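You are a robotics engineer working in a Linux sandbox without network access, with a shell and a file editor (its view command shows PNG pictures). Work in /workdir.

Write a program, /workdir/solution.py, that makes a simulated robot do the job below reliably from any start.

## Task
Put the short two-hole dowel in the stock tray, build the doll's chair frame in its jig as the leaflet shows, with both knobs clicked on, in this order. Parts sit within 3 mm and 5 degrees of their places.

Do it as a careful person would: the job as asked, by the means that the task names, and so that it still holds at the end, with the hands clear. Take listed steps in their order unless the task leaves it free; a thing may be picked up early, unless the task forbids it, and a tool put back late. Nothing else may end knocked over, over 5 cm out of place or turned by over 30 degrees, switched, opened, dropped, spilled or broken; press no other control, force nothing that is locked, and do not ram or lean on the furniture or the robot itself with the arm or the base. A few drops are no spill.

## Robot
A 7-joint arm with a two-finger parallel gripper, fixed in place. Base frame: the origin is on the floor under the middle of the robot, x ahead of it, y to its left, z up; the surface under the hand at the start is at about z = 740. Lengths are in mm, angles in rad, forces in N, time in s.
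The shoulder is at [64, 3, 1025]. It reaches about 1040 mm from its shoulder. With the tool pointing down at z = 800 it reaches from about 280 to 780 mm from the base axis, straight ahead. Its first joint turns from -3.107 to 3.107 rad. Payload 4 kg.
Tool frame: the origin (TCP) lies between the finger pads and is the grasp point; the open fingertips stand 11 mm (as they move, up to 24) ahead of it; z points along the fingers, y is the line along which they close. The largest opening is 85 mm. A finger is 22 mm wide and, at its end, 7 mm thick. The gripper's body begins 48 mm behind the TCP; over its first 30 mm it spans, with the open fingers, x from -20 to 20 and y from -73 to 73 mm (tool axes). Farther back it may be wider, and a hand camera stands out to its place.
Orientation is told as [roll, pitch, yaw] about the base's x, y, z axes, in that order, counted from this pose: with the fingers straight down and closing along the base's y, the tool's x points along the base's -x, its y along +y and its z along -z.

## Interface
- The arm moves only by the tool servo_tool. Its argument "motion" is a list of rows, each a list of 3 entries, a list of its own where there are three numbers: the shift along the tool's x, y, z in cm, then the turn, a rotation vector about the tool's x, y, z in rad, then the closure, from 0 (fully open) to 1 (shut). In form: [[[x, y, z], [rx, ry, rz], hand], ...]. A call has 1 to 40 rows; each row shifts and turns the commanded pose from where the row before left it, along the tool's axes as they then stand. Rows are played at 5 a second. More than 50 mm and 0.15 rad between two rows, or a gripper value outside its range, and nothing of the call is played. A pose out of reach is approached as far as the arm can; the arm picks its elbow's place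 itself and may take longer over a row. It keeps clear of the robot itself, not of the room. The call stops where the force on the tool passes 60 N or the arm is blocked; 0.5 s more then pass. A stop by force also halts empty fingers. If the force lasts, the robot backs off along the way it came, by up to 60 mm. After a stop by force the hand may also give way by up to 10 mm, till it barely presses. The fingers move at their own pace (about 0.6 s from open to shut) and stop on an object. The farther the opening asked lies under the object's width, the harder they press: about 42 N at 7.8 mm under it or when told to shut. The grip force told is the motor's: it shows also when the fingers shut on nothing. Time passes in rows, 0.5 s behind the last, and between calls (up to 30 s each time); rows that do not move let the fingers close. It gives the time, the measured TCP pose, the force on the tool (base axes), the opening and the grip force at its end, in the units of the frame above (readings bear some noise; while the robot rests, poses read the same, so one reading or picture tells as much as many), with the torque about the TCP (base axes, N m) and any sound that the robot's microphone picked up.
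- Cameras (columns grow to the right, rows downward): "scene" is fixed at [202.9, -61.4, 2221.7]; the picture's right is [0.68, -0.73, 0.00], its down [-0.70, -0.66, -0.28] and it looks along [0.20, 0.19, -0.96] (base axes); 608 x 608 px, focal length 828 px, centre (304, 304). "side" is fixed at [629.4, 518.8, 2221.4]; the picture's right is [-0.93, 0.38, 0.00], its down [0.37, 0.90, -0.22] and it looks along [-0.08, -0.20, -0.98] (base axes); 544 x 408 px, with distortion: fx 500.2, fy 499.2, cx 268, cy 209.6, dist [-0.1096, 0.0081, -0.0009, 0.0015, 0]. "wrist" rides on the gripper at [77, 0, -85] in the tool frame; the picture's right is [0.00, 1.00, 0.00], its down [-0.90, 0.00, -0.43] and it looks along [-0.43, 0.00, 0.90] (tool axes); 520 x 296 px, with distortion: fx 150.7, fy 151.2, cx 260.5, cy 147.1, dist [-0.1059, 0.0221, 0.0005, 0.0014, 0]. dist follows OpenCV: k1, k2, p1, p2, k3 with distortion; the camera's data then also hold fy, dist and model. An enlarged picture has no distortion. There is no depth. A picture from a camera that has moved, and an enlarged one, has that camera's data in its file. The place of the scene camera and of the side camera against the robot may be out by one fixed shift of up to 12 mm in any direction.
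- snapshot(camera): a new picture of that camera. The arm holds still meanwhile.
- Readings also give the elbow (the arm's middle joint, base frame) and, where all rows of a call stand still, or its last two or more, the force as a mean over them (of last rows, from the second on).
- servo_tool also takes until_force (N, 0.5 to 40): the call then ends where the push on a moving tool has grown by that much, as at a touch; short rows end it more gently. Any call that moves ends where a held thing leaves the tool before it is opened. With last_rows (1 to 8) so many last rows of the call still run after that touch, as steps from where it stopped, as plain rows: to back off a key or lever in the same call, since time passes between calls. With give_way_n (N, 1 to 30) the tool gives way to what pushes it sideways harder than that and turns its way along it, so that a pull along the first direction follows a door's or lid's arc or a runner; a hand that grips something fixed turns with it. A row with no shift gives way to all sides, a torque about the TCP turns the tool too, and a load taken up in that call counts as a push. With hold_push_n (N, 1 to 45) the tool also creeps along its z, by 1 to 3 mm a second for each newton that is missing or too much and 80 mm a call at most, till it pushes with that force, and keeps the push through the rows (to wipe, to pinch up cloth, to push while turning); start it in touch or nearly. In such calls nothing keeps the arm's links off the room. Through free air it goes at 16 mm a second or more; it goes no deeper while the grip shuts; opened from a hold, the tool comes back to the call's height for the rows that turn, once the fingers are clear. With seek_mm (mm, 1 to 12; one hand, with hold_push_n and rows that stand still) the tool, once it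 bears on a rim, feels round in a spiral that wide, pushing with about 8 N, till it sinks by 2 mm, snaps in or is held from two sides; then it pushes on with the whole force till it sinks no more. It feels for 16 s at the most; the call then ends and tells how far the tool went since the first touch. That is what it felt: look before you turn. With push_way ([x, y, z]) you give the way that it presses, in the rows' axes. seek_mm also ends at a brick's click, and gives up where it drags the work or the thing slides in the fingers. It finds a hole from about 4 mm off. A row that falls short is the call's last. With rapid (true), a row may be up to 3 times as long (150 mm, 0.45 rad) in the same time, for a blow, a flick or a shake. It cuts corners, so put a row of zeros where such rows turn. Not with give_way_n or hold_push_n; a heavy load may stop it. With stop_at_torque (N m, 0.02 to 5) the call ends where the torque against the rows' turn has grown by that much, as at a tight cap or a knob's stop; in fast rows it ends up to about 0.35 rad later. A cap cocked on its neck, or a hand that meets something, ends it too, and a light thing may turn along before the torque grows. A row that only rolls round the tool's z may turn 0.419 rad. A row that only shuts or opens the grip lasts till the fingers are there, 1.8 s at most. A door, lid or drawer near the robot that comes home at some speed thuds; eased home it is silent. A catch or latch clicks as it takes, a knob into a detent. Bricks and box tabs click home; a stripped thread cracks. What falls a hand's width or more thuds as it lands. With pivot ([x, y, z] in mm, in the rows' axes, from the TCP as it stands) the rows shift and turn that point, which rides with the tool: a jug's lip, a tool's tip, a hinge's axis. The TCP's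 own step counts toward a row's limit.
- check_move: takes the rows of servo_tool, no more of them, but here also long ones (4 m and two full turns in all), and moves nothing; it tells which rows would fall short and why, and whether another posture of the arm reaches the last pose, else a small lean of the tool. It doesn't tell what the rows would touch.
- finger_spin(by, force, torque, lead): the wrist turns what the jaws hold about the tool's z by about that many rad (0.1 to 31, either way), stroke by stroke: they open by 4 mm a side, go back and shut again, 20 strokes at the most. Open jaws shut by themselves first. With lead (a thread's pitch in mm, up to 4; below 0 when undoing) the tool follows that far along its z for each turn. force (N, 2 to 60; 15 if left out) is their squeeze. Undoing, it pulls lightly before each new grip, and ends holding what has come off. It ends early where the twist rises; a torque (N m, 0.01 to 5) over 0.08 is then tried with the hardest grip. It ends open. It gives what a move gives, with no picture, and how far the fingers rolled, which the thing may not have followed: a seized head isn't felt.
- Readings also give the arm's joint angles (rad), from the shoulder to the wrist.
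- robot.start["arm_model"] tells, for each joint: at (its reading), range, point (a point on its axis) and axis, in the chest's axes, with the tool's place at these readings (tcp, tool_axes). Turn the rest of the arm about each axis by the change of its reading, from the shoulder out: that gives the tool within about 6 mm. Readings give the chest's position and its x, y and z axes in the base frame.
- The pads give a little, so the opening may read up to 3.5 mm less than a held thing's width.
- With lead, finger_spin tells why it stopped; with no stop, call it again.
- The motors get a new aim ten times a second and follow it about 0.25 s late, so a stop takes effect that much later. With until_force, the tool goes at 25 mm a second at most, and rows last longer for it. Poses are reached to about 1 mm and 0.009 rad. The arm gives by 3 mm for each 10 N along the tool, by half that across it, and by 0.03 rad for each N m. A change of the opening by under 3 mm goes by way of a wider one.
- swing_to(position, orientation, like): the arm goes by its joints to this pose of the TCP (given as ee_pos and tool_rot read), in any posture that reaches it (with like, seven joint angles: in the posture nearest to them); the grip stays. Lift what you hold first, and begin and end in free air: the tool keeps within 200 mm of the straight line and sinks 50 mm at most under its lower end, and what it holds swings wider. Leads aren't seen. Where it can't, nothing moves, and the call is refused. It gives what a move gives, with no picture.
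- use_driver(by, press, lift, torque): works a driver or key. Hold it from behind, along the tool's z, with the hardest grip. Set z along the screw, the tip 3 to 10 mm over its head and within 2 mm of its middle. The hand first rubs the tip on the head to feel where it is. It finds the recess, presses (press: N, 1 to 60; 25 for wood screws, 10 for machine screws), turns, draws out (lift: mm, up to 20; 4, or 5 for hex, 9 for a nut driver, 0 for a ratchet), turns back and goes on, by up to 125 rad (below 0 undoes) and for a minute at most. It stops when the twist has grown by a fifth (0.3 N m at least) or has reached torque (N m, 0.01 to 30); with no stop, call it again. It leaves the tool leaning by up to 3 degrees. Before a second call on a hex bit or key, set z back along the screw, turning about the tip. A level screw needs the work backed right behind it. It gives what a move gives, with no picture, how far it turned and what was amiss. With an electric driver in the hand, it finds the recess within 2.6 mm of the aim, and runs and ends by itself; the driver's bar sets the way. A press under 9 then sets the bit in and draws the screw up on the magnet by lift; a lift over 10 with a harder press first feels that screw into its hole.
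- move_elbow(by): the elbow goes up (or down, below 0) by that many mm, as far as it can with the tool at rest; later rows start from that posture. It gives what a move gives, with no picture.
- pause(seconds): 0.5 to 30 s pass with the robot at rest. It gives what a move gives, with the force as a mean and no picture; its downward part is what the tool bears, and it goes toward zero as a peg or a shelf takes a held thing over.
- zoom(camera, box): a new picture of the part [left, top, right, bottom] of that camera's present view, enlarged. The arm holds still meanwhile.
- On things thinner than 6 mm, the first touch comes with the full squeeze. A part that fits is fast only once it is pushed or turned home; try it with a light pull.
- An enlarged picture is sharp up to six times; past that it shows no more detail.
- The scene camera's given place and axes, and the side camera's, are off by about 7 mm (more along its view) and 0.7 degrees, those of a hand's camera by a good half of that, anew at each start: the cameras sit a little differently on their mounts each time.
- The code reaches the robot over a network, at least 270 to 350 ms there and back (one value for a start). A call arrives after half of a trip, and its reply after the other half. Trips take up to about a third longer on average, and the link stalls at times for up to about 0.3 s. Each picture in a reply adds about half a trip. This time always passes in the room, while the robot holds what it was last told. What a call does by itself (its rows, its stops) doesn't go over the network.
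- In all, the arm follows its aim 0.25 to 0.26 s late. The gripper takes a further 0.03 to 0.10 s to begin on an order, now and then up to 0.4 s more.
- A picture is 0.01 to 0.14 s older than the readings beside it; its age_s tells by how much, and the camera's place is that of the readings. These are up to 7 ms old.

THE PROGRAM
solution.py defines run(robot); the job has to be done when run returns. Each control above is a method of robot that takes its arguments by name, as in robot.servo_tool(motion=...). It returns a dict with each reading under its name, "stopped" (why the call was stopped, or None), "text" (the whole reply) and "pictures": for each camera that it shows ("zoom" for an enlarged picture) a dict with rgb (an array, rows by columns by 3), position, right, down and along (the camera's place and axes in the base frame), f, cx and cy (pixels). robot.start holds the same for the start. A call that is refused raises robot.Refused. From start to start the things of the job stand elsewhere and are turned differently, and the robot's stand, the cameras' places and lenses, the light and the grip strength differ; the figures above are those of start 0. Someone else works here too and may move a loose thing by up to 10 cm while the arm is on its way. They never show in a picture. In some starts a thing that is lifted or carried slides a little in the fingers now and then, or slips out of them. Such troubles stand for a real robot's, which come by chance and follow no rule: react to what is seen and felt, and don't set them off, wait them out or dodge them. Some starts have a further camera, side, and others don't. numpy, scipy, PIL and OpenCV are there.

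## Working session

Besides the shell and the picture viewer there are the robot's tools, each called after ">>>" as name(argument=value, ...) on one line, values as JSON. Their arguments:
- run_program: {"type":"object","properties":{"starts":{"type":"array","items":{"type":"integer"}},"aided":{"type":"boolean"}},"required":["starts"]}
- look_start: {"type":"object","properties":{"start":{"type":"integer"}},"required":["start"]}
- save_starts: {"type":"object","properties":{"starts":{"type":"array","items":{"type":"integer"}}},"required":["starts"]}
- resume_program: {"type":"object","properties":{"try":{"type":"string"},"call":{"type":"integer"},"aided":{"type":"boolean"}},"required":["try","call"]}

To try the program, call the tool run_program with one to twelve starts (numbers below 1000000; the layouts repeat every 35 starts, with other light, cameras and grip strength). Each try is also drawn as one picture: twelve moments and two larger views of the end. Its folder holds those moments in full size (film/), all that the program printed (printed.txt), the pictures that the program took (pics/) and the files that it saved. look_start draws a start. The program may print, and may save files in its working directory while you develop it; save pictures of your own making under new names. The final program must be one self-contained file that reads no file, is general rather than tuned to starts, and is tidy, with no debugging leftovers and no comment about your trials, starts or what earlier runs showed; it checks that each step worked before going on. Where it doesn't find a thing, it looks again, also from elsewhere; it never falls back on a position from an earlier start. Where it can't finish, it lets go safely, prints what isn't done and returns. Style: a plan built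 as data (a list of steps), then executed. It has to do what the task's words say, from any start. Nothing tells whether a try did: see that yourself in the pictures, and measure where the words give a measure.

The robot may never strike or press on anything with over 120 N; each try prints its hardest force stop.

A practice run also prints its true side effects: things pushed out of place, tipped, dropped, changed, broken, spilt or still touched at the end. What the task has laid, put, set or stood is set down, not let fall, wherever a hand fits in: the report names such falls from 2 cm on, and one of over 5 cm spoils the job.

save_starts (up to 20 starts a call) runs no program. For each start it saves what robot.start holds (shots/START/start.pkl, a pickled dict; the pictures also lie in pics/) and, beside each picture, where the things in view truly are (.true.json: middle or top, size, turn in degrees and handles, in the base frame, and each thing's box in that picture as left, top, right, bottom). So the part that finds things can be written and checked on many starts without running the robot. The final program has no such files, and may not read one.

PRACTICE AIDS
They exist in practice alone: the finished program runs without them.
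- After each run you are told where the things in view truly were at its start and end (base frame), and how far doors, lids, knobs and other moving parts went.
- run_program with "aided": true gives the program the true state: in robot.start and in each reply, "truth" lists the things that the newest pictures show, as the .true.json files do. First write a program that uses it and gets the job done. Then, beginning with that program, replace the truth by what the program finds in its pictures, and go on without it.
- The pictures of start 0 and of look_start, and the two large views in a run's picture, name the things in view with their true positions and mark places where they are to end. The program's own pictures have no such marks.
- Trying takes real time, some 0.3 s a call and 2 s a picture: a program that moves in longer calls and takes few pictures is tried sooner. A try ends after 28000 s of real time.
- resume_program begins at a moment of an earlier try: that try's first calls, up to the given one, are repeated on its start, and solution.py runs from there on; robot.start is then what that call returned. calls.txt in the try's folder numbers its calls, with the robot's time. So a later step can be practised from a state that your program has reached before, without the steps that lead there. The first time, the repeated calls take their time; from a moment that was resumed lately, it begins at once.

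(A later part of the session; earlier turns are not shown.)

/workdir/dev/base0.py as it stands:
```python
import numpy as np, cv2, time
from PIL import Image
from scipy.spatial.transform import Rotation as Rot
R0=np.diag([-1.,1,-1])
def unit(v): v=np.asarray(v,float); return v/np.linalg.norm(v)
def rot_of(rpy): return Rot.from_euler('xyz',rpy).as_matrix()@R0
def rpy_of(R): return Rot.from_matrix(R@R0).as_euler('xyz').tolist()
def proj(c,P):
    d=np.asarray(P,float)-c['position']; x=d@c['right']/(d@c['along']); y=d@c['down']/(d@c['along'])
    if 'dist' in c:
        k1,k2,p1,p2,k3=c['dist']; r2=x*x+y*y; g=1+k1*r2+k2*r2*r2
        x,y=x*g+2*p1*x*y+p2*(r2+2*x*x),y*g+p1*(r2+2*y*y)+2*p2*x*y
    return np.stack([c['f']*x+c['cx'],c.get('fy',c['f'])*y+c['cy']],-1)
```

View /tmp/a.png

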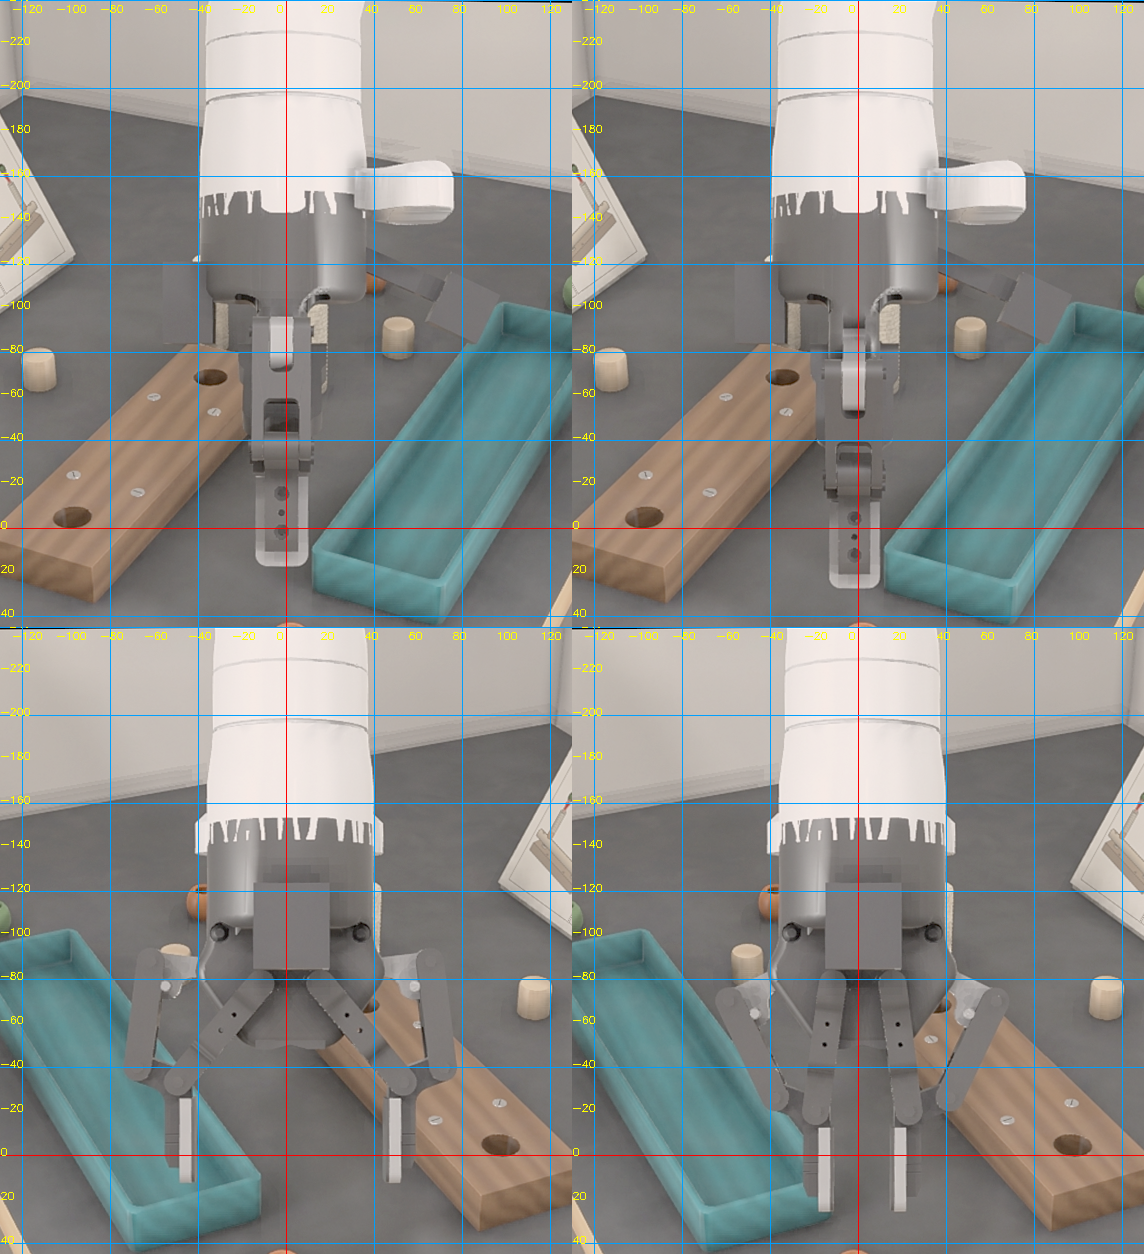

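```bash
cd /workdir
cat dev/base0.py > solution.py; cat >> solution.py <<'E'
import pickle
def rows_to(p0,Ra,p1,Rb,h,step=40,turn=0.12):
    rv=Rot.from_matrix(Ra.T@Rb).as_rotvec(); n=int(max(1,np.ceil(np.linalg.norm(p1-p0)/step),np.ceil(np.linalg.norm(rv)/turn)))
    rows=[];R=Ra
    for i in range(n):
        rows.append([(R.T@(p1-p0)/n/10).tolist(),(rv/n).tolist(),h]); R=R@Rot.from_rotvec(rv/n).as_matrix()
    return rows
def run(robot):
    s=robot.start
    p=np.array(s['ee_pos']);R=rot_of(s['tool_rot'])
    def rep(tag,r):
        print('%-8s t %.1f'%(tag,r['t']),'err',np.round(np.array(r['ee_pos'])-p,1),np.round(Rot.from_matrix(rot_of(r['tool_rot'])@R.T).as_rotvec(),3),r['ft_force'],r.get('mean force'))
    def go(p1,R1,h=0,**k):
        nonlocal p,R
        r=robot.servo_tool(motion=rows_to(p,R,np.array(p1,float),R1,h,**k)); p=np.array(p1,float);R=R1; rep('move',r); return r
    go([430,200,950],rot_of([0,0,0]))
    for i in range(3): rep('pause',robot.pause(seconds=0.5))
    for d in ([10,0,0],[10,0,0],[0,10,0],[0,-1,0],[0,-1,0],[0,-0.3,0],[0.3,0,0],[0,0,-20],[0,0,0]):
        go(p+d,R); rep('pause',robot.pause(seconds=0.5));rep('pause',robot.pause(seconds=0.5))
    go([430,250,900],rot_of([0,-0.9,0.7]))
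    for i in range(3): rep('pause',robot.pause(seconds=0.5))
    for d in ([0,0,-20],[0,0,-20],[0,0,40]):
        go(p+d,R,step=4); rep('pause',robot.pause(seconds=0.5));rep('pause',robot.pause(seconds=0.5))
    out=[]
    J=np.array([440,283,762.])
    for yaw,pitch,d in ((0.8,0,190),(0.8,-0.5,170),(0.8,0.3,200),(-0.7,0,190),(-0.7,-0.6,170),(2.3,0,190),(2.3,-0.6,170),(0,-0.9,200),(0.8,0,300)):
        R1=rot_of([0,pitch,yaw]); 
        v=R1@unit([-0.30,0,0.95])
        p1=J-v*(d+60)-R1@[77,0,-85]
        go(p+[0,0,max(0,930-p[2])],R)
        go(p1,R1); r=robot.pause(seconds=1.0); rep('pause',r)
        z=robot.zoom(camera='wrist',box=[160,60,360,173]); z2=robot.snapshot(camera='wrist')
        out.append((r,z['pictures']['zoom'],z2['pictures']['wrist']))
    pickle.dump(out,open('cal.pkl','wb'))
E
python3 - <<'E'
import pickle,sys
sys.path.insert(0,'dev')
from base0 import *
c=pickle.load(open('shots/33/start.pkl','rb'))['pictures']['side']
Image.fromarray(c['rgb']).save('/tmp/a.png')
c=pickle.load(open('shots/33/start.pkl','rb'))['pictures']['scene']
for u,v in ((324*1.52,0),):
    pass
u,v=(648-400)*1.52,(985-800)*1.52
d=c['along']+c['right']*(u-c['cx'])/c['f']+c['down']*(v-c['cy'])/c['f']
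print(c['position']+d*(762-c['position'][2])/d[2])
E
```

```text
[471.59529156 295.22640311 762.        ]
```

```bash
cd /workdir; sed -i 's/J=np.array(\[440,283,762.\])/J=np.array([450,310,762.])/' solution.py
```

```text
(no output)
```

>>> run_program(starts=[33])

```text
start 33: the program ran to its end; ended at 123 s after 89 calls; force stops 0; side effects: none; picture: runs/006_start33/film.png
truly, at the start (base frame, mm): short two-hole dowel middle [545.0, -75.0, 765.0], turned -46.0 degrees; stock tray inside top [262.0, 262.0, 745.0], turned -45.0 degrees; knobbed rod middle [624.0, -2.0, 758.0], turned 44.0 degrees; four-hole rail middle [585.0, -36.0, 765.0], turned -46.0 degrees; frame bead middle [438.0, 117.0, 751.0], turned 24.0 degrees; frame bead middle [298.0, 498.0, 751.0], turned -179.0 degrees; corded sleeve middle [326.0, 385.0, 774.0], turned 52.0 degrees; knobbed rod middle [661.0, 33.0, 758.0], turned 44.0 degrees; four-hole rail middle [695.0, 71.0, 765.0], turned -46.0 degrees; frame bead middle [231.0, 507.0, 751.0], turned -139.0 degrees; frame bead middle [95.0, 428.0, 751.0], turned 112.0 degrees; corded sleeve middle [370.0, 464.0, 774.0], turned -120.0 degrees; end knob middle [249.0, 410.0, 752.0], turned -107.0 degrees; end knob middle [497.0, 454.0, 752.0], turned 45.0 degrees; stock tray middle [262.0, 262.0, 755.0], turned -45.0 degrees; long dowel rest middle [620.0, -2.0, 748.0], turned -46.0 degrees
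truly, at the end (base frame, mm): short two-hole dowel middle [545.0, -75.0, 765.0], turned -46.0 degrees; stock tray inside top [262.0, 262.0, 745.0], turned -45.0 degrees; knobbed rod middle [624.0, -2.0, 758.0], turned 44.0 degrees; four-hole rail middle [585.0, -36.0, 765.0], turned -46.0 degrees; frame bead middle [438.0, 117.0, 751.0], turned 24.0 degrees; frame bead middle [298.0, 498.0, 751.0], turned -179.0 degrees; corded sleeve middle [326.0, 385.0, 774.0], turned 52.0 degrees; knobbed rod middle [661.0, 33.0, 758.0], turned 44.0 degrees; four-hole rail middle [695.0, 71.0, 765.0], turned -46.0 degrees; frame bead middle [231.0, 507.0, 751.0], turned -139.0 degrees; frame bead middle [95.0, 428.0, 751.0], turned 112.0 degrees; corded sleeve middle [370.0, 464.0, 774.0], turned -120.0 degrees; end knob middle [249.0, 410.0, 752.0], turned -107.0 degrees; end knob middle [497.0, 454.0, 752.0], turned 45.0 degrees; chair frame leaflet middle [647.0, 558.0, 873.0], turned -43.0 degrees; stock tray middle [262.0, 262.0, 755.0], turned -45.0 degrees
, -0.29]
pause    t 59.7 err [ 8.  -3.3 20.8] [-0.048  0.114 -0.078] [-0.3, 0.0, -0.2] [0.24, 0.25, 0.08]
move     t 60.7 err [11.7 -2.2 20.5] [-0.047  0.121 -0.079] [0.7, 0.5, 0.1] None
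move     t 63.8 err [13.9 -4.4 15.9] [-0.045  0.118 -0.081] [-0.1, 0.1, -0.2] None
pause    t 65.6 err [14.2 -4.6 15.6] [-0.045  0.116 -0.082] [0.4, 0.4, 0.4] [0.19, -0.01, -0.23]
move     t 67.5 err [15.4 -3.4 15.1] [-0.045  0.116 -0.082] [0.4, 0.4, -1.2] None
move     t 69.3 err [ 6.7 -2.2 22.9] [-0.05   0.119 -0.082] [-0.2, 0.3, -0.6] None
pause    t 71.2 err [ 7.4 -2.1 22.7] [-0.051  0.12  -0.082] [-0.1, 0.1, 0.0] [-0.14, -0.05, -0.02]
move     t 73.3 err [13.  -0.4 22.3] [-0.053  0.119 -0.083] [0.3, 0.6, -1.2] None
move     t 75.8 err [17.3 -7.5 10.5] [-0.047  0.121 -0.079] [0.9, 0.3, 0.2] None
pause    t 77.5 err [17.  -7.5 10.2] [-0.049  0.12  -0.078] [0.2, 0.3, 0.4] [0.08, 0.13, -0.04]
move     t 79.4 err [18.  -7.2  9.7] [-0.048  0.119 -0.078] [0.7, -0.1, 0.1] None
move     t 82.8 err [14.2 -5.  16.1] [-0.049  0.12  -0.079] [0.0, -0.8, -0.5] None
pause    t 84.7 err [14.6 -4.9 15.7] [-0.047  0.122 -0.08 ] [0.6, -0.2, 0.5] [-0.18, 0.02, -0.11]
move     t 86.8 err [16.2 -4.1 16. ] [-0.046  0.12  -0.079] [-0.6, -0.1, 0.1] None
move     t 88.8 err [14.2 -2.2 20.3] [-0.048  0.121 -0.082] [0.1, -0.4, -0.3] None
pause    t 90.5 err [13.8 -1.3 20.3] [-0.047  0.122 -0.08 ] [0.7, 0.2, 0.3] [-0.08, -0.04, -0.05]
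move     t 92.6 err [19.5  0.7 20.4] [-0.044  0.123 -0.079] [0.8, 0.1, 1.1] None
move     t 98.2 err [ 4.   6.  19.7] [ 0.052 -0.041 -0.706] [0.0, -0.1, -0.4] None
pause    t 100.0 err [ 3.9  6.1 19.7] [ 0.05  -0.042 -0.706] [0.8, 0.4, -0.2] [0.15, 0.01, -0.09]
move     t 102.6 err [ 3.4  5.6 19.8] [ 0.05  -0.042 -0.706] [-0.4, -0.1, -0.5] None
move     t 104.0 err [-40.8  27.4  47.9] [-0.27  -0.164 -0.717] [0.6, 0.3, 0.4] None
pause    t 105.8 err [-40.5  27.4  48. ] [-0.273 -0.163 -0.718] [0.1, 0.8, -0.1] [-0.02, -0.11, -0.06]
move     t 108.0 err [-44.2  43.1  45.7] [-0.274 -0.163 -0.716] [-0.1, 0.5, -0.7] None
move     t 112.7 err [ 37.7 115.3  -2.3] [-0.275 -0.164 -0.713] [0.9, 0.1, -0.1] None
pause    t 114.5 err [ 37.6 115.2  -2.3] [-0.276 -0.162 -0.711] [-1.0, -0.5, 0.0] [0.1, -0.17, 0.11]
move     t 116.8 err [ 34.3 137.3  -4.8] [-0.275 -0.161 -0.71 ] [0.8, -0.4, -0.5] None
move     t 120.3 err [-13.9 104.3  19. ] [-0.276 -0.16  -0.714] [0.4, -0.8, -0.2] None
pause    t 122.2 err [-14.  104.3  19.3] [-0.276 -0.16  -0.714] [0.6, -0.3, 0.3] [0.1, -0.26, 0.05]
```

```bash
cd /workdir; head -45 runs/006*/printed.txt | cut -c1-100
```

```text
move     t 1.1 err [-0.6  0.7  0. ] [-0.002  0.002  0.002] [-0.2, 0.6, -0.1] None
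pause    t 2.4 err [-0.7  0.5  0.9] [0. 0. 0.] [0.1, -0.4, 0.0] [-0.07, -0.13, 0.18]
pause    t 3.7 err [-0.7  0.5  0.8] [0. 0. 0.] [0.9, 0.6, -0.5] [-0.14, 0.16, -0.07]
pause    t 5.0 err [-0.7  0.5  0.8] [0. 0. 0.] [-0.2, 0.3, 0.0] [-0.05, -0.01, 0.08]
move     t 6.1 err [-0.4  0.  -0.3] [0. 0. 0.] [-0.2, 0.2, 0.1] None
pause    t 7.5 err [-0.5  0.1 -0.2] [0. 0. 0.] [-0.4, 0.5, 0.1] [-0.16, -0.15, 0.13]
pause    t 8.8 err [-0.5  0.1 -0.3] [0. 0. 0.] [0.4, -0.1, -0.8] [-0.04, 0.0, 0.12]
move     t 9.8 err [-0.2 -0.3  0.1] [0.    0.002 0.   ] [0.3, 0.2, -0.1] None
pause    t 11.1 err [-0.2 -0.2  0.2] [0. 0. 0.] [0.0, 0.7, -0.6] [0.03, 0.11, 0.09]
pause    t 12.4 err [-0.2 -0.2  0.1] [0. 0. 0.] [0.0, -0.3, 0.2] [-0.11, 0.12, 0.1]
move     t 13.4 err [-0.1 -0.3  0.2] [0.    0.    0.002] [0.2, 0.0, -0.4] None
pause    t 14.7 err [-0.2 -0.6  0.3] [0. 0. 0.] [-0.8, 0.6, -0.1] [-0.19, -0.11, 0.26]
pause    t 16.0 err [-0.2 -0.6  0.2] [0. 0. 0.] [0.3, -0.3, -0.3] [0.09, -0.12, -0.21]
move     t 17.1 err [ 0.  -1.   0.4] [0. 0. 0.] [0.8, 0.7, 0.1] None
pause    t 18.5 err [ 0.  -0.8  0.4] [0. 0. 0.] [-0.4, -0.5, -0.2] [0.06, 0.07, -0.04]
pause    t 19.8 err [ 0.  -0.8  0.4] [0. 0. 0.] [-0.8, -0.8, 0.0] [-0.41, 0.16, 0.14]
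move     t 20.8 err [ 0.4 -0.8  0.3] [0. 0. 0.] [0.0, -0.3, -1.1] None
pause    t 22.1 err [ 0.3 -0.6  0.4] [0. 0. 0.] [0.1, 0.3, -0.2] [-0.11, 0.1, 0.12]
pause    t 23.4 err [ 0.3 -0.6  0.4] [0. 0. 0.] [-0.2, 0.6, -0.6] [-0.19, -0.23, -0.03]
move     t 24.4 err [ 0.3 -0.3  0.4] [0. 0. 0.] [-0.1, 0.4, 0.3] None
pause    t 25.7 err [ 0.3 -0.3  0.4] [0. 0. 0.] [-0.1, -0.3, 0.4] [0.06, 0.13, -0.09]
pause    t 27.1 err [ 0.3 -0.3  0.4] [0. 0. 0.] [-0.1, 0.5, -0.3] [-0.08, 0.13, 0.24]
move     t 28.0 err [ 0.  -0.3  0.4] [0. 0. 0.] [0.1, 0.9, -0.4] None
pause    t 29.4 err [ 0.  -0.3  0.4] [0. 0. 0.] [-0.5, 0.3, -0.1] [-0.12, 0.21, -0.04]
pause    t 30.7 err [ 0.  -0.3  0.4] [0. 0. 0.] [-1.1, -0.3, -0.2] [0.15, -0.04, -0.12]
move     t 31.7 err [-0.6 -0.2 -0.5] [0. 0. 0.] [0.8, 0.6, 0.0] None
pause    t 33.0 err [-0.6 -0.3 -0.1] [0. 0. 0.] [-0.4, 0.3, -0.2] [0.17, 0.24, -0.13]
pause    t 34.3 err [-0.6 -0.4 -0.2] [0. 0. 0.] [0.3, -0.2, 1.0] [-0.07, -0.09, 0.11]
move     t 35.3 err [-0.6 -0.4 -0.2] [0. 0. 0.] [0.4, 0.1, 0.0] [-0.01, 0.29, -0.01]
pause    t 36.6 err [-0.6 -0.4 -0.2] [0. 0. 0.] [0.8, -0.3, 0.0] [-0.15, -0.18, 0.18]
pause    t 37.9 err [-0.6 -0.3 -0.2] [0. 0. 0.] [0.3, -0.7, -0.5] [-0.01, 0.16, 0.22]
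move     t 41.8 err [ 2.3 -5.6  4.2] [-0.041  0.105 -0.085] [-1.1, -0.2, 0.5] None
pause    t 43.1 err [ 2.3 -5.4  4.2] [-0.041  0.105 -0.085] [0.5, 0.2, -0.2] [-0.07, -0.03, 0.02]
pause    t 44.3 err [ 2.3 -5.4  4.2] [-0.041  0.105 -0.085] [-0.4, 0.0, 0.0] [0.12, -0.24, -0.19]
pause    t 45.6 err [ 2.3 -5.4  4.2] [-0.041  0.105 -0.085] [0.4, 0.1, 0.1] [0.04, -0.06, 0.04]
move     t 47.4 err [ 2.6 -5.1  9.1] [-0.047  0.114 -0.078] [0.0, -0.3, 1.2] None
pause    t 48.8 err [ 2.4 -5.2  8.9] [-0.047  0.114 -0.078] [0.1, -0.8, 0.3] [0.12, 0.19, -0.03]
pause    t 50.2 err [ 2.4 -5.2  8.9] [-0.047  0.114 -0.078] [0.7, 0.0, -0.2] [0.06, -0.12, 0.17]
move     t 51.6 err [ 3.8 -4.5 21.3] [-0.047  0.115 -0.077] [0.2, 0.6, -0.2] None
pause    t 52.9 err [ 3.8 -4.5 21.5] [-0.048  0.114 -0.078] [-0.6, 0.8, -0.2] [-0.27, 0.03, 0.16]
pause    t 54.2 err [ 3.8 -4.5 21.5] [-0.047  0.115 -0.077] [0.2, -0.6, 0.2] [-0.06, -0.21, -0.01]
move     t 57.0 err [ 8.1 -3.4 21.2] [-0.048  0.114 -0.078] [0.7, -0.2, -0.6] None
pause    t 58.4 err [ 8.  -3.3 20.7] [-0.048  0.114 -0.078] [0.1, 0.0, 0.1] [0.11, 0.21, -0.29]
pause    t 59.7 err [ 8.  -3.3 20.8] [-0.048  0.114 -0.078] [-0.3, 0.0, -0.2] [0.24, 0.25, 0.08]
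move     t 60.7 err [11.7 -2.2 20.5] [-0.047  0.121 -0.079] [0.7, 0.5, 0.1] None
```

```bash
cd /workdir; python3 - <<'E'
import pickle,sys
sys.path.insert(0,'dev')
from base0 import *
o=pickle.load(open('runs/006_start33/cal.pkl','rb'))
W=Image.new('RGB',(3*520,3*296))
for j,(r,z,w) in enumerate(o):
    W.paste(Image.fromarray(z['rgb'] if j!=8 else w['rgb']),((j%3)*520,(j//3)*296))
    R=rot_of(r['tool_rot']); print(r['ee_pos'],r['tool_rot'],np.round(R.T@(z['position']-r['ee_pos']),2),np.round(R.T@z['right'],4),np.round(R.T@z['along'],4),z['f'],z['cx'],z['cy'],z['rgb'].shape)
W.save('/tmp/a.png')
E
```

```text
[465.4, 306.6, 931.0] [0.047, 0.115, 0.721] [ 76.64  -0.6  -84.48] [0.0000e+00 1.0001e+00 8.0000e-04] [-4.291e-01 -7.000e-04  9.033e-01] 361.0 262.5 228.4 (295, 520, 3)
[417.3, 266.6, 906.3] [0.049, -0.377, 0.697] [ 76.78  -0.12 -84.39] [-8.0e-04  1.0e+00  1.2e-03] [-0.4302 -0.0015  0.9026] 361.0 262.5 228.4 (295, 520, 3)
[499.7, 336.2, 928.2] [0.052, 0.42, 0.74] [ 76.51  -0.53 -84.69] [-2.000e-04  9.999e-01  1.100e-03] [-0.43   -0.0011  0.9028] 361.0 262.5 228.4 (295, 520, 3)
[465.9, 304.0, 931.1] [-0.117, 0.058, -0.784] [ 76.47   0.19 -84.61] [ 1.000e-03  9.999e-01 -6.000e-04] [-0.4316  0.001   0.902 ] 361.0 262.5 228.4 (295, 520, 3)
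[410.7, 353.4, 897.5] [-0.136, -0.537, -0.707] [ 76.21   0.28 -84.13] [-1.e-04  1.e+00  5.e-04] [-4.310e-01 -4.000e-04  9.023e-01] 361.0 262.5 228.4 (295, 520, 3)
[452.8, 317.4, 935.1] [-0.056, -0.031, 1.595] [ 77.04  -0.29 -84.34] [-3.e-04  1.e+00  3.e-04] [-4.302e-01 -4.000e-04  9.028e-01] 361.0 262.5 228.4 (295, 520, 3)
[455.8, 285.6, 925.2] [-0.054, -0.293, 1.6] [ 77.2   -0.39 -84.6 ] [ 0.0012  1.     -0.    ] [-4.302e-01  5.000e-04  9.028e-01] 361.0 262.5 228.4 (295, 520, 3)
[359.2, 425.2, 860.0] [-0.448, -1.106, -0.335] [ 7.684e+01  4.000e-02 -8.390e+01] [ 1.e-04  1.e+00 -4.e-04] [-4.318e-01  5.000e-04  9.020e-01] 361.0 262.5 228.4 (295, 520, 3)
[414.1, 391.8, 1039.6] [-0.311, -0.026, 0.084] [ 76.46  -0.29 -84.48] [1.0000e-04 1.0001e+00 3.0000e-04] [-4.310e-01 -2.000e-04  9.023e-01] 361.0 262.5 228.4 (295, 520, 3)
```

View /tmp/a.png

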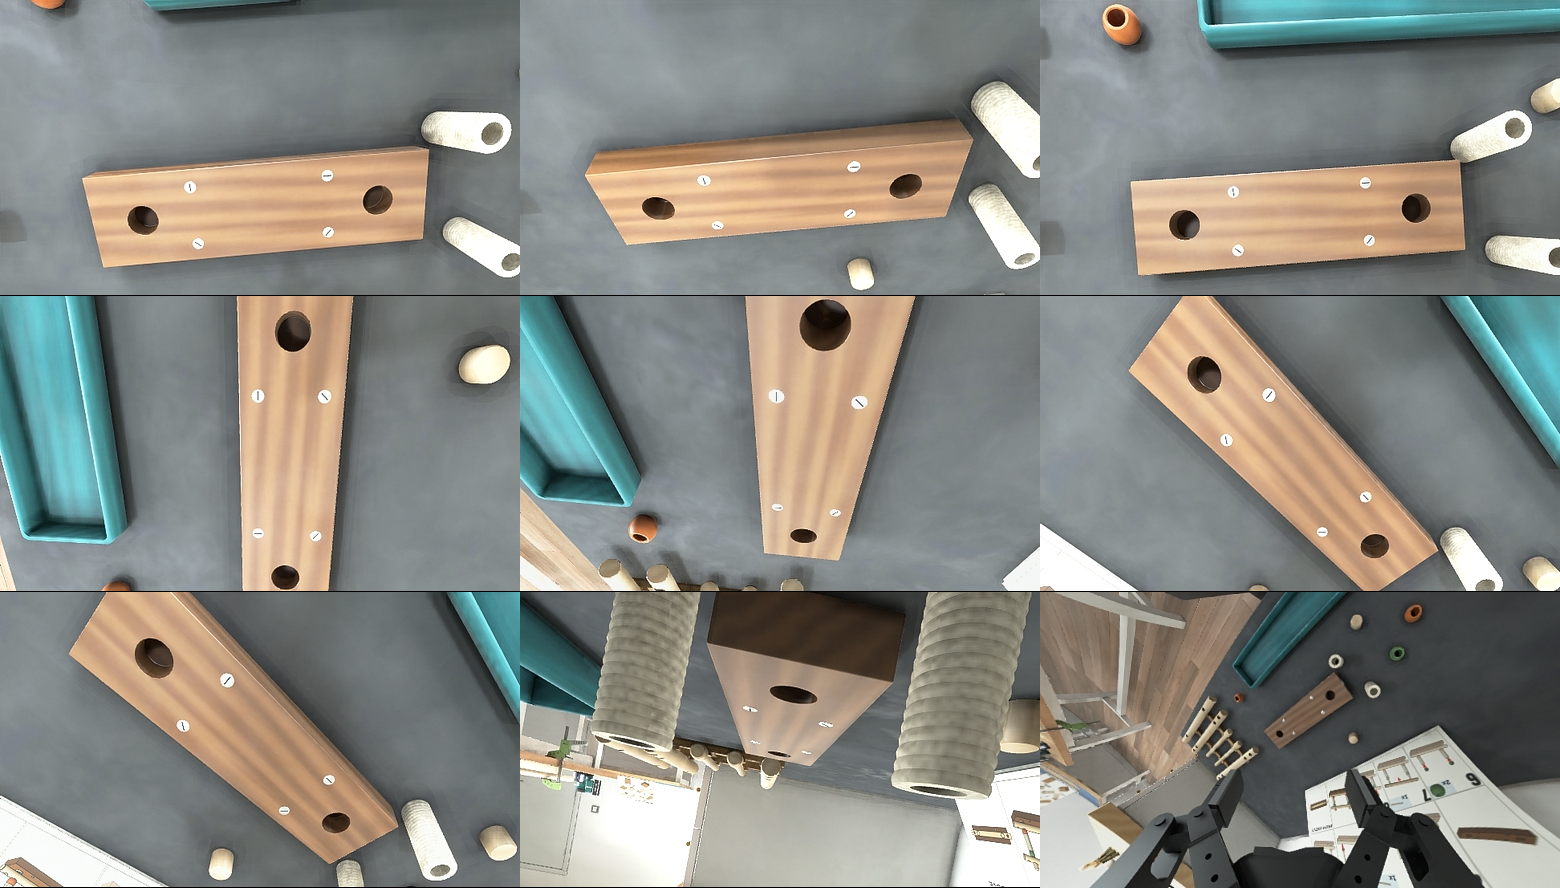

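```bash
cd /workdir; cat > dev/ba0.py <<'E'
import pickle,sys
sys.path.insert(0,'dev')
from base0 import *
from scipy.optimize import least_squares
o=pickle.load(open('runs/006_start33/cal.pkl','rb'))
def back(c,uv,z):
    d=c['along']+c['right']*(uv[0]-c['cx'])/c['f']+c['down']*(uv[1]-c['cy'])/c['f']
    return c['position']+d*(z-c['position'][2])/d[2]
def screws(c):
    im=c['rgb'].astype(float); mn=im.min(2); sat=(im.max(2)-mn)/(im.max(2)+1)
    m=((sat<0.13)&(mn>150)).astype(np.uint8); m=cv2.morphologyEx(m,cv2.MORPH_CLOSE,np.ones((3,3)))
    n,l,st,ce=cv2.connectedComponentsWithStats(m); res=[]
    for i in range(1,n):
        if 40<st[i,4]<260:
            ring=(cv2.dilate((l==i).astype(np.uint8),np.ones((9,9)))-cv2.dilate((l==i).astype(np.uint8),np.ones((5,5))))>0
            if np.mean(sat[ring]>0.25)>0.9:
                b=im[...,2]; bg=np.median(b[ring]); fg=np.percentile(b[l==i],70)
                core=cv2.erode((l==i).astype(np.uint8),np.ones((3,3)))>0
                w=np.clip((b-bg)/(fg-bg),0,1)*(cv2.dilate((l==i).astype(np.uint8),np.ones((3,3)))>0); w[core]=1
                yy,xx=np.mgrid[:w.shape[0],:w.shape[1]]
                res.append([(w*xx).sum()/w.sum(),(w*yy).sum()/w.sum()])
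    return np.array(res)
ref=None;obs=[]
for j in range(7):
    r,c,w=o[j]; uv=screws(c); P=np.array([back(c,u,764) for u in uv])
    if ref is None: ref=P
    for u,p in zip(uv,P):
        k=np.argmin(np.linalg.norm(ref-p,axis=1)); obs.append((j,k,u))
    print(j,len(uv))
C0=np.array([[0,1,0],[-.9025,0,-.4305],[-.4305,0,.9025]]).T
for mode in ('cam','tool'):
  for intr in (0,1):
    def res(x):
        out=[]
        for j,k,u in obs:
            r,c,w=o[j]
            if mode=='cam': A=np.stack([c['right'],c['down'],c['along']],1); p=c['position']
            else: R=rot_of(r['tool_rot']); A=R@C0; p=r['ee_pos']+R@[76.7,0,-84.5]
            d=(A@Rot.from_rotvec(x[3:6]).as_matrix()).T@(x[9:].reshape(-1,3)[k]-p-A@x[:3])
            out+=list(c['f']*(1+intr*x[6])*d[:2]/d[2]+[c['cx']+intr*x[7],c['cy']+intr*x[8]]-u)
        return np.array(out+list(x[6:9]*[1,.01,.01]*.01))
    s=least_squares(res,np.r_[np.zeros(9),ref.ravel()])
    P=s.x[9:].reshape(-1,3)
    print(mode,intr,'rms px',np.sqrt(np.mean(s.fun[:-3]**2)).round(3),s.x[:9].round(4),P[:,2].round(2),np.sort(np.linalg.norm(P[:,None]-P,axis=2).ravel())[4::2].round(2))
    print('   sd',np.sqrt(np.diag(np.linalg.inv(s.jac.T@s.jac)))[:6].round(4)*0.2)
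E
python3 dev/ba0.py
```

```text
0 4
1 4
2 4
3 3
4 4
5 4
6 4
cam 0 rms px 0.144 [ 5.7336e+00 -4.6665e+00 -3.2663e+00 -3.9000e-03  1.9000e-03  2.7000e-03
 -0.0000e+00 -0.0000e+00 -0.0000e+00] [765.42 765.83 765.44 765.63] [ 44.16  44.27 100.34 100.47 109.67 109.75]
   sd [0.3697  0.61844 0.7871  0.0021  0.00142 0.00196]
cam 1 rms px 0.133 [ 5.6035e+00 -4.2511e+00 -6.5759e+00 -1.1200e-02 -4.4000e-03  2.3000e-03
  1.1100e-02 -2.5038e+00  3.2764e+00] [765.34 765.75 765.37 765.5 ] [ 44.21  44.27 100.43 100.55 109.78 109.82]
   sd [3.89800e-01 7.26280e-01 2.28604e+00 6.04000e-03 7.56000e-03 2.00000e-03]
tool 0 rms px 0.108 [ 6.0998e+00 -3.7861e+00 -1.6534e+00  6.0000e-04 -3.0000e-04  1.1200e-02
  0.0000e+00 -0.0000e+00  0.0000e+00] [765.9  765.97 765.89 765.85] [ 43.74  43.92  99.62  99.69 108.87 108.87]
   sd [0.36794 0.61636 0.78118 0.00212 0.00142 0.00196]
tool 1 rms px 0.108 [ 6.0725e+00 -3.6860e+00 -2.1672e+00  4.0000e-04  8.0000e-04  1.1300e-02
  2.0000e-03  3.7990e-01  2.0000e-01] [765.9  765.97 765.86 765.86] [ 43.73  43.94  99.62  99.68 108.86 108.87]
   sd [3.83180e-01 7.19140e-01 2.25116e+00 6.04000e-03 7.56000e-03 2.02000e-03]
```

```bash
cd /workdir
cat > dev/lay.py <<'E'
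import pickle,sys,json
sys.path.insert(0,'dev')
from base0 import *
from scipy.optimize import least_squares
def truth(i):
    s=pickle.load(open(f'shots/{i}/start.pkl','rb'));T={}
    for c in s['pictures']:
        for t in json.load(open(f'shots/{i}/pics/000_{c}.true.json'))['things']:
            T[(t['name'],tuple(t.get('centre',t.get('top'))))]=t
    return s,list(T.values())
if __name__=='__main__':
    tiles=[]
    for i in range(35):
        s,T=truth(i); c=s['pictures']['scene']
        aim=c['position']+c['along']*(740-c['position'][2])/c['along'][2]
        P=np.array([t.get('centre',t.get('top'))[:2] for t in T if 'leaflet' not in t['name']])
        mid=(P.max(0)+P.min(0))/2
        L=[(t['centre'],t['yaw']) for t in T if 'leaflet' in t['name']]
        print(i,aim[:2].round(),mid,(aim[:2]-mid).round(),'dist' in c,L)
        if i in (0,4,8,15,16,19,32,34):
            c=s['pictures']['side']
            x,y=np.meshgrid(np.arange(-300,1400,4.),np.arange(1100,-1100,-4.))
            uv=proj(c,np.stack([x,y,x*0+740],-1)).astype(np.float32)
            im=cv2.remap(c['rgb'],uv[...,0],uv[...,1],cv2.INTER_LINEAR)
            for k in range(-1000,1400,200):
                cv2.line(im,((k+300)//4,0),((k+300)//4,600),(255,0,0) if k==0 else (0,160,255),1); cv2.line(im,(0,(1100-k)//4),(600,(1100-k)//4),(255,0,0) if k==0 else (0,160,255),1)
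            tiles.append(im)
    Image.fromarray(np.vstack([np.hstack(tiles[:4]),np.hstack(tiles[4:])])).save('/tmp/a.png')
E
python3 dev/lay.py
```

```text
0 [513. 229.] [561.  281.5] [-48. -53.] False []
1 [513. 262.] [478.  260.5] [35.  1.] False []
2 [664. 278.] [585.  321.5] [ 79. -43.] False []
3 [492. 258.] [497.5 284.5] [ -5. -26.] False []
4 [427. 263.] [416.  322.5] [ 11. -60.] False []
5 [451. 318.] [468. 336.] [-17. -18.] False []
6 [477. 312.] [424. 385.] [ 53. -73.] False []
7 [458. 245.] [525. 368.] [ -67. -123.] False []
8 [ 374. -465.] [ 350.5 -452. ] [ 23. -13.] False []
9 [448. 344.] [483.  313.5] [-35.  30.] False []
10 [544. 235.] [542.5 270.5] [  2. -36.] False [([808.0, 525.0, 873.0], -44.0)]
11 [491. 258.] [562.5 284. ] [-72. -26.] False []
12 [484. 433.] [533.  397.5] [-49.  35.] False []
13 [ 321. -205.] [467.5 -68. ] [-147. -137.] False []
14 [398. -81.] [475.5 -78. ] [-78.  -3.] False []
15 [361. 272.] [449.  299.5] [-88. -28.] False []
16 [ 369. -243.] [ 453.5 -146.5] [-85. -97.] False [([809.0, -181.0, 873.0], -91.0)]
17 [405. 253.] [437.5 301. ] [-32. -48.] False []
18 [508. -91.] [457. -46.] [ 51. -45.] False []
19 [681. 202.] [571.  230.5] [110. -28.] False []
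20 [506.  80.] [450.5 -12. ] [56. 92.] False [([778.0, 30.0, 873.0], -99.0)]
21 [522. 169.] [481.5 137.5] [40. 31.] False []
22 [409. 278.] [441.5 293.5] [-33. -15.] False []
23 [ 360. -199.] [ 474.  -133.5] [-114.  -65.] False []
24 [483. 276.] [490. 256.] [-7. 20.] False []
25 [490. 300.] [399.  321.5] [ 91. -22.] False []
26 [445. 286.] [517. 307.] [-72. -21.] False []
27 [561. 386.] [584. 294.] [-23.  92.] False []
28 [351. 431.] [529.5 381.5] [-178.   50.] False []
29 [476. 230.] [491.5 248.5] [-16. -19.] False []
30 [559. 287.] [574.5 274. ] [-15.  13.] False [([770.0, 480.0, 873.0], -49.0)]
31 [493. 264.] [510.5 309. ] [-17. -45.] False []
32 [420. 279.] [530.5 442. ] [-111. -163.] False []
33 [376. 223.] [395. 216.] [-19.   7.] False []
34 [492. 252.] [446.  232.5] [46. 19.] False [([748.0, 442.0, 873.0], -40.0)]
```

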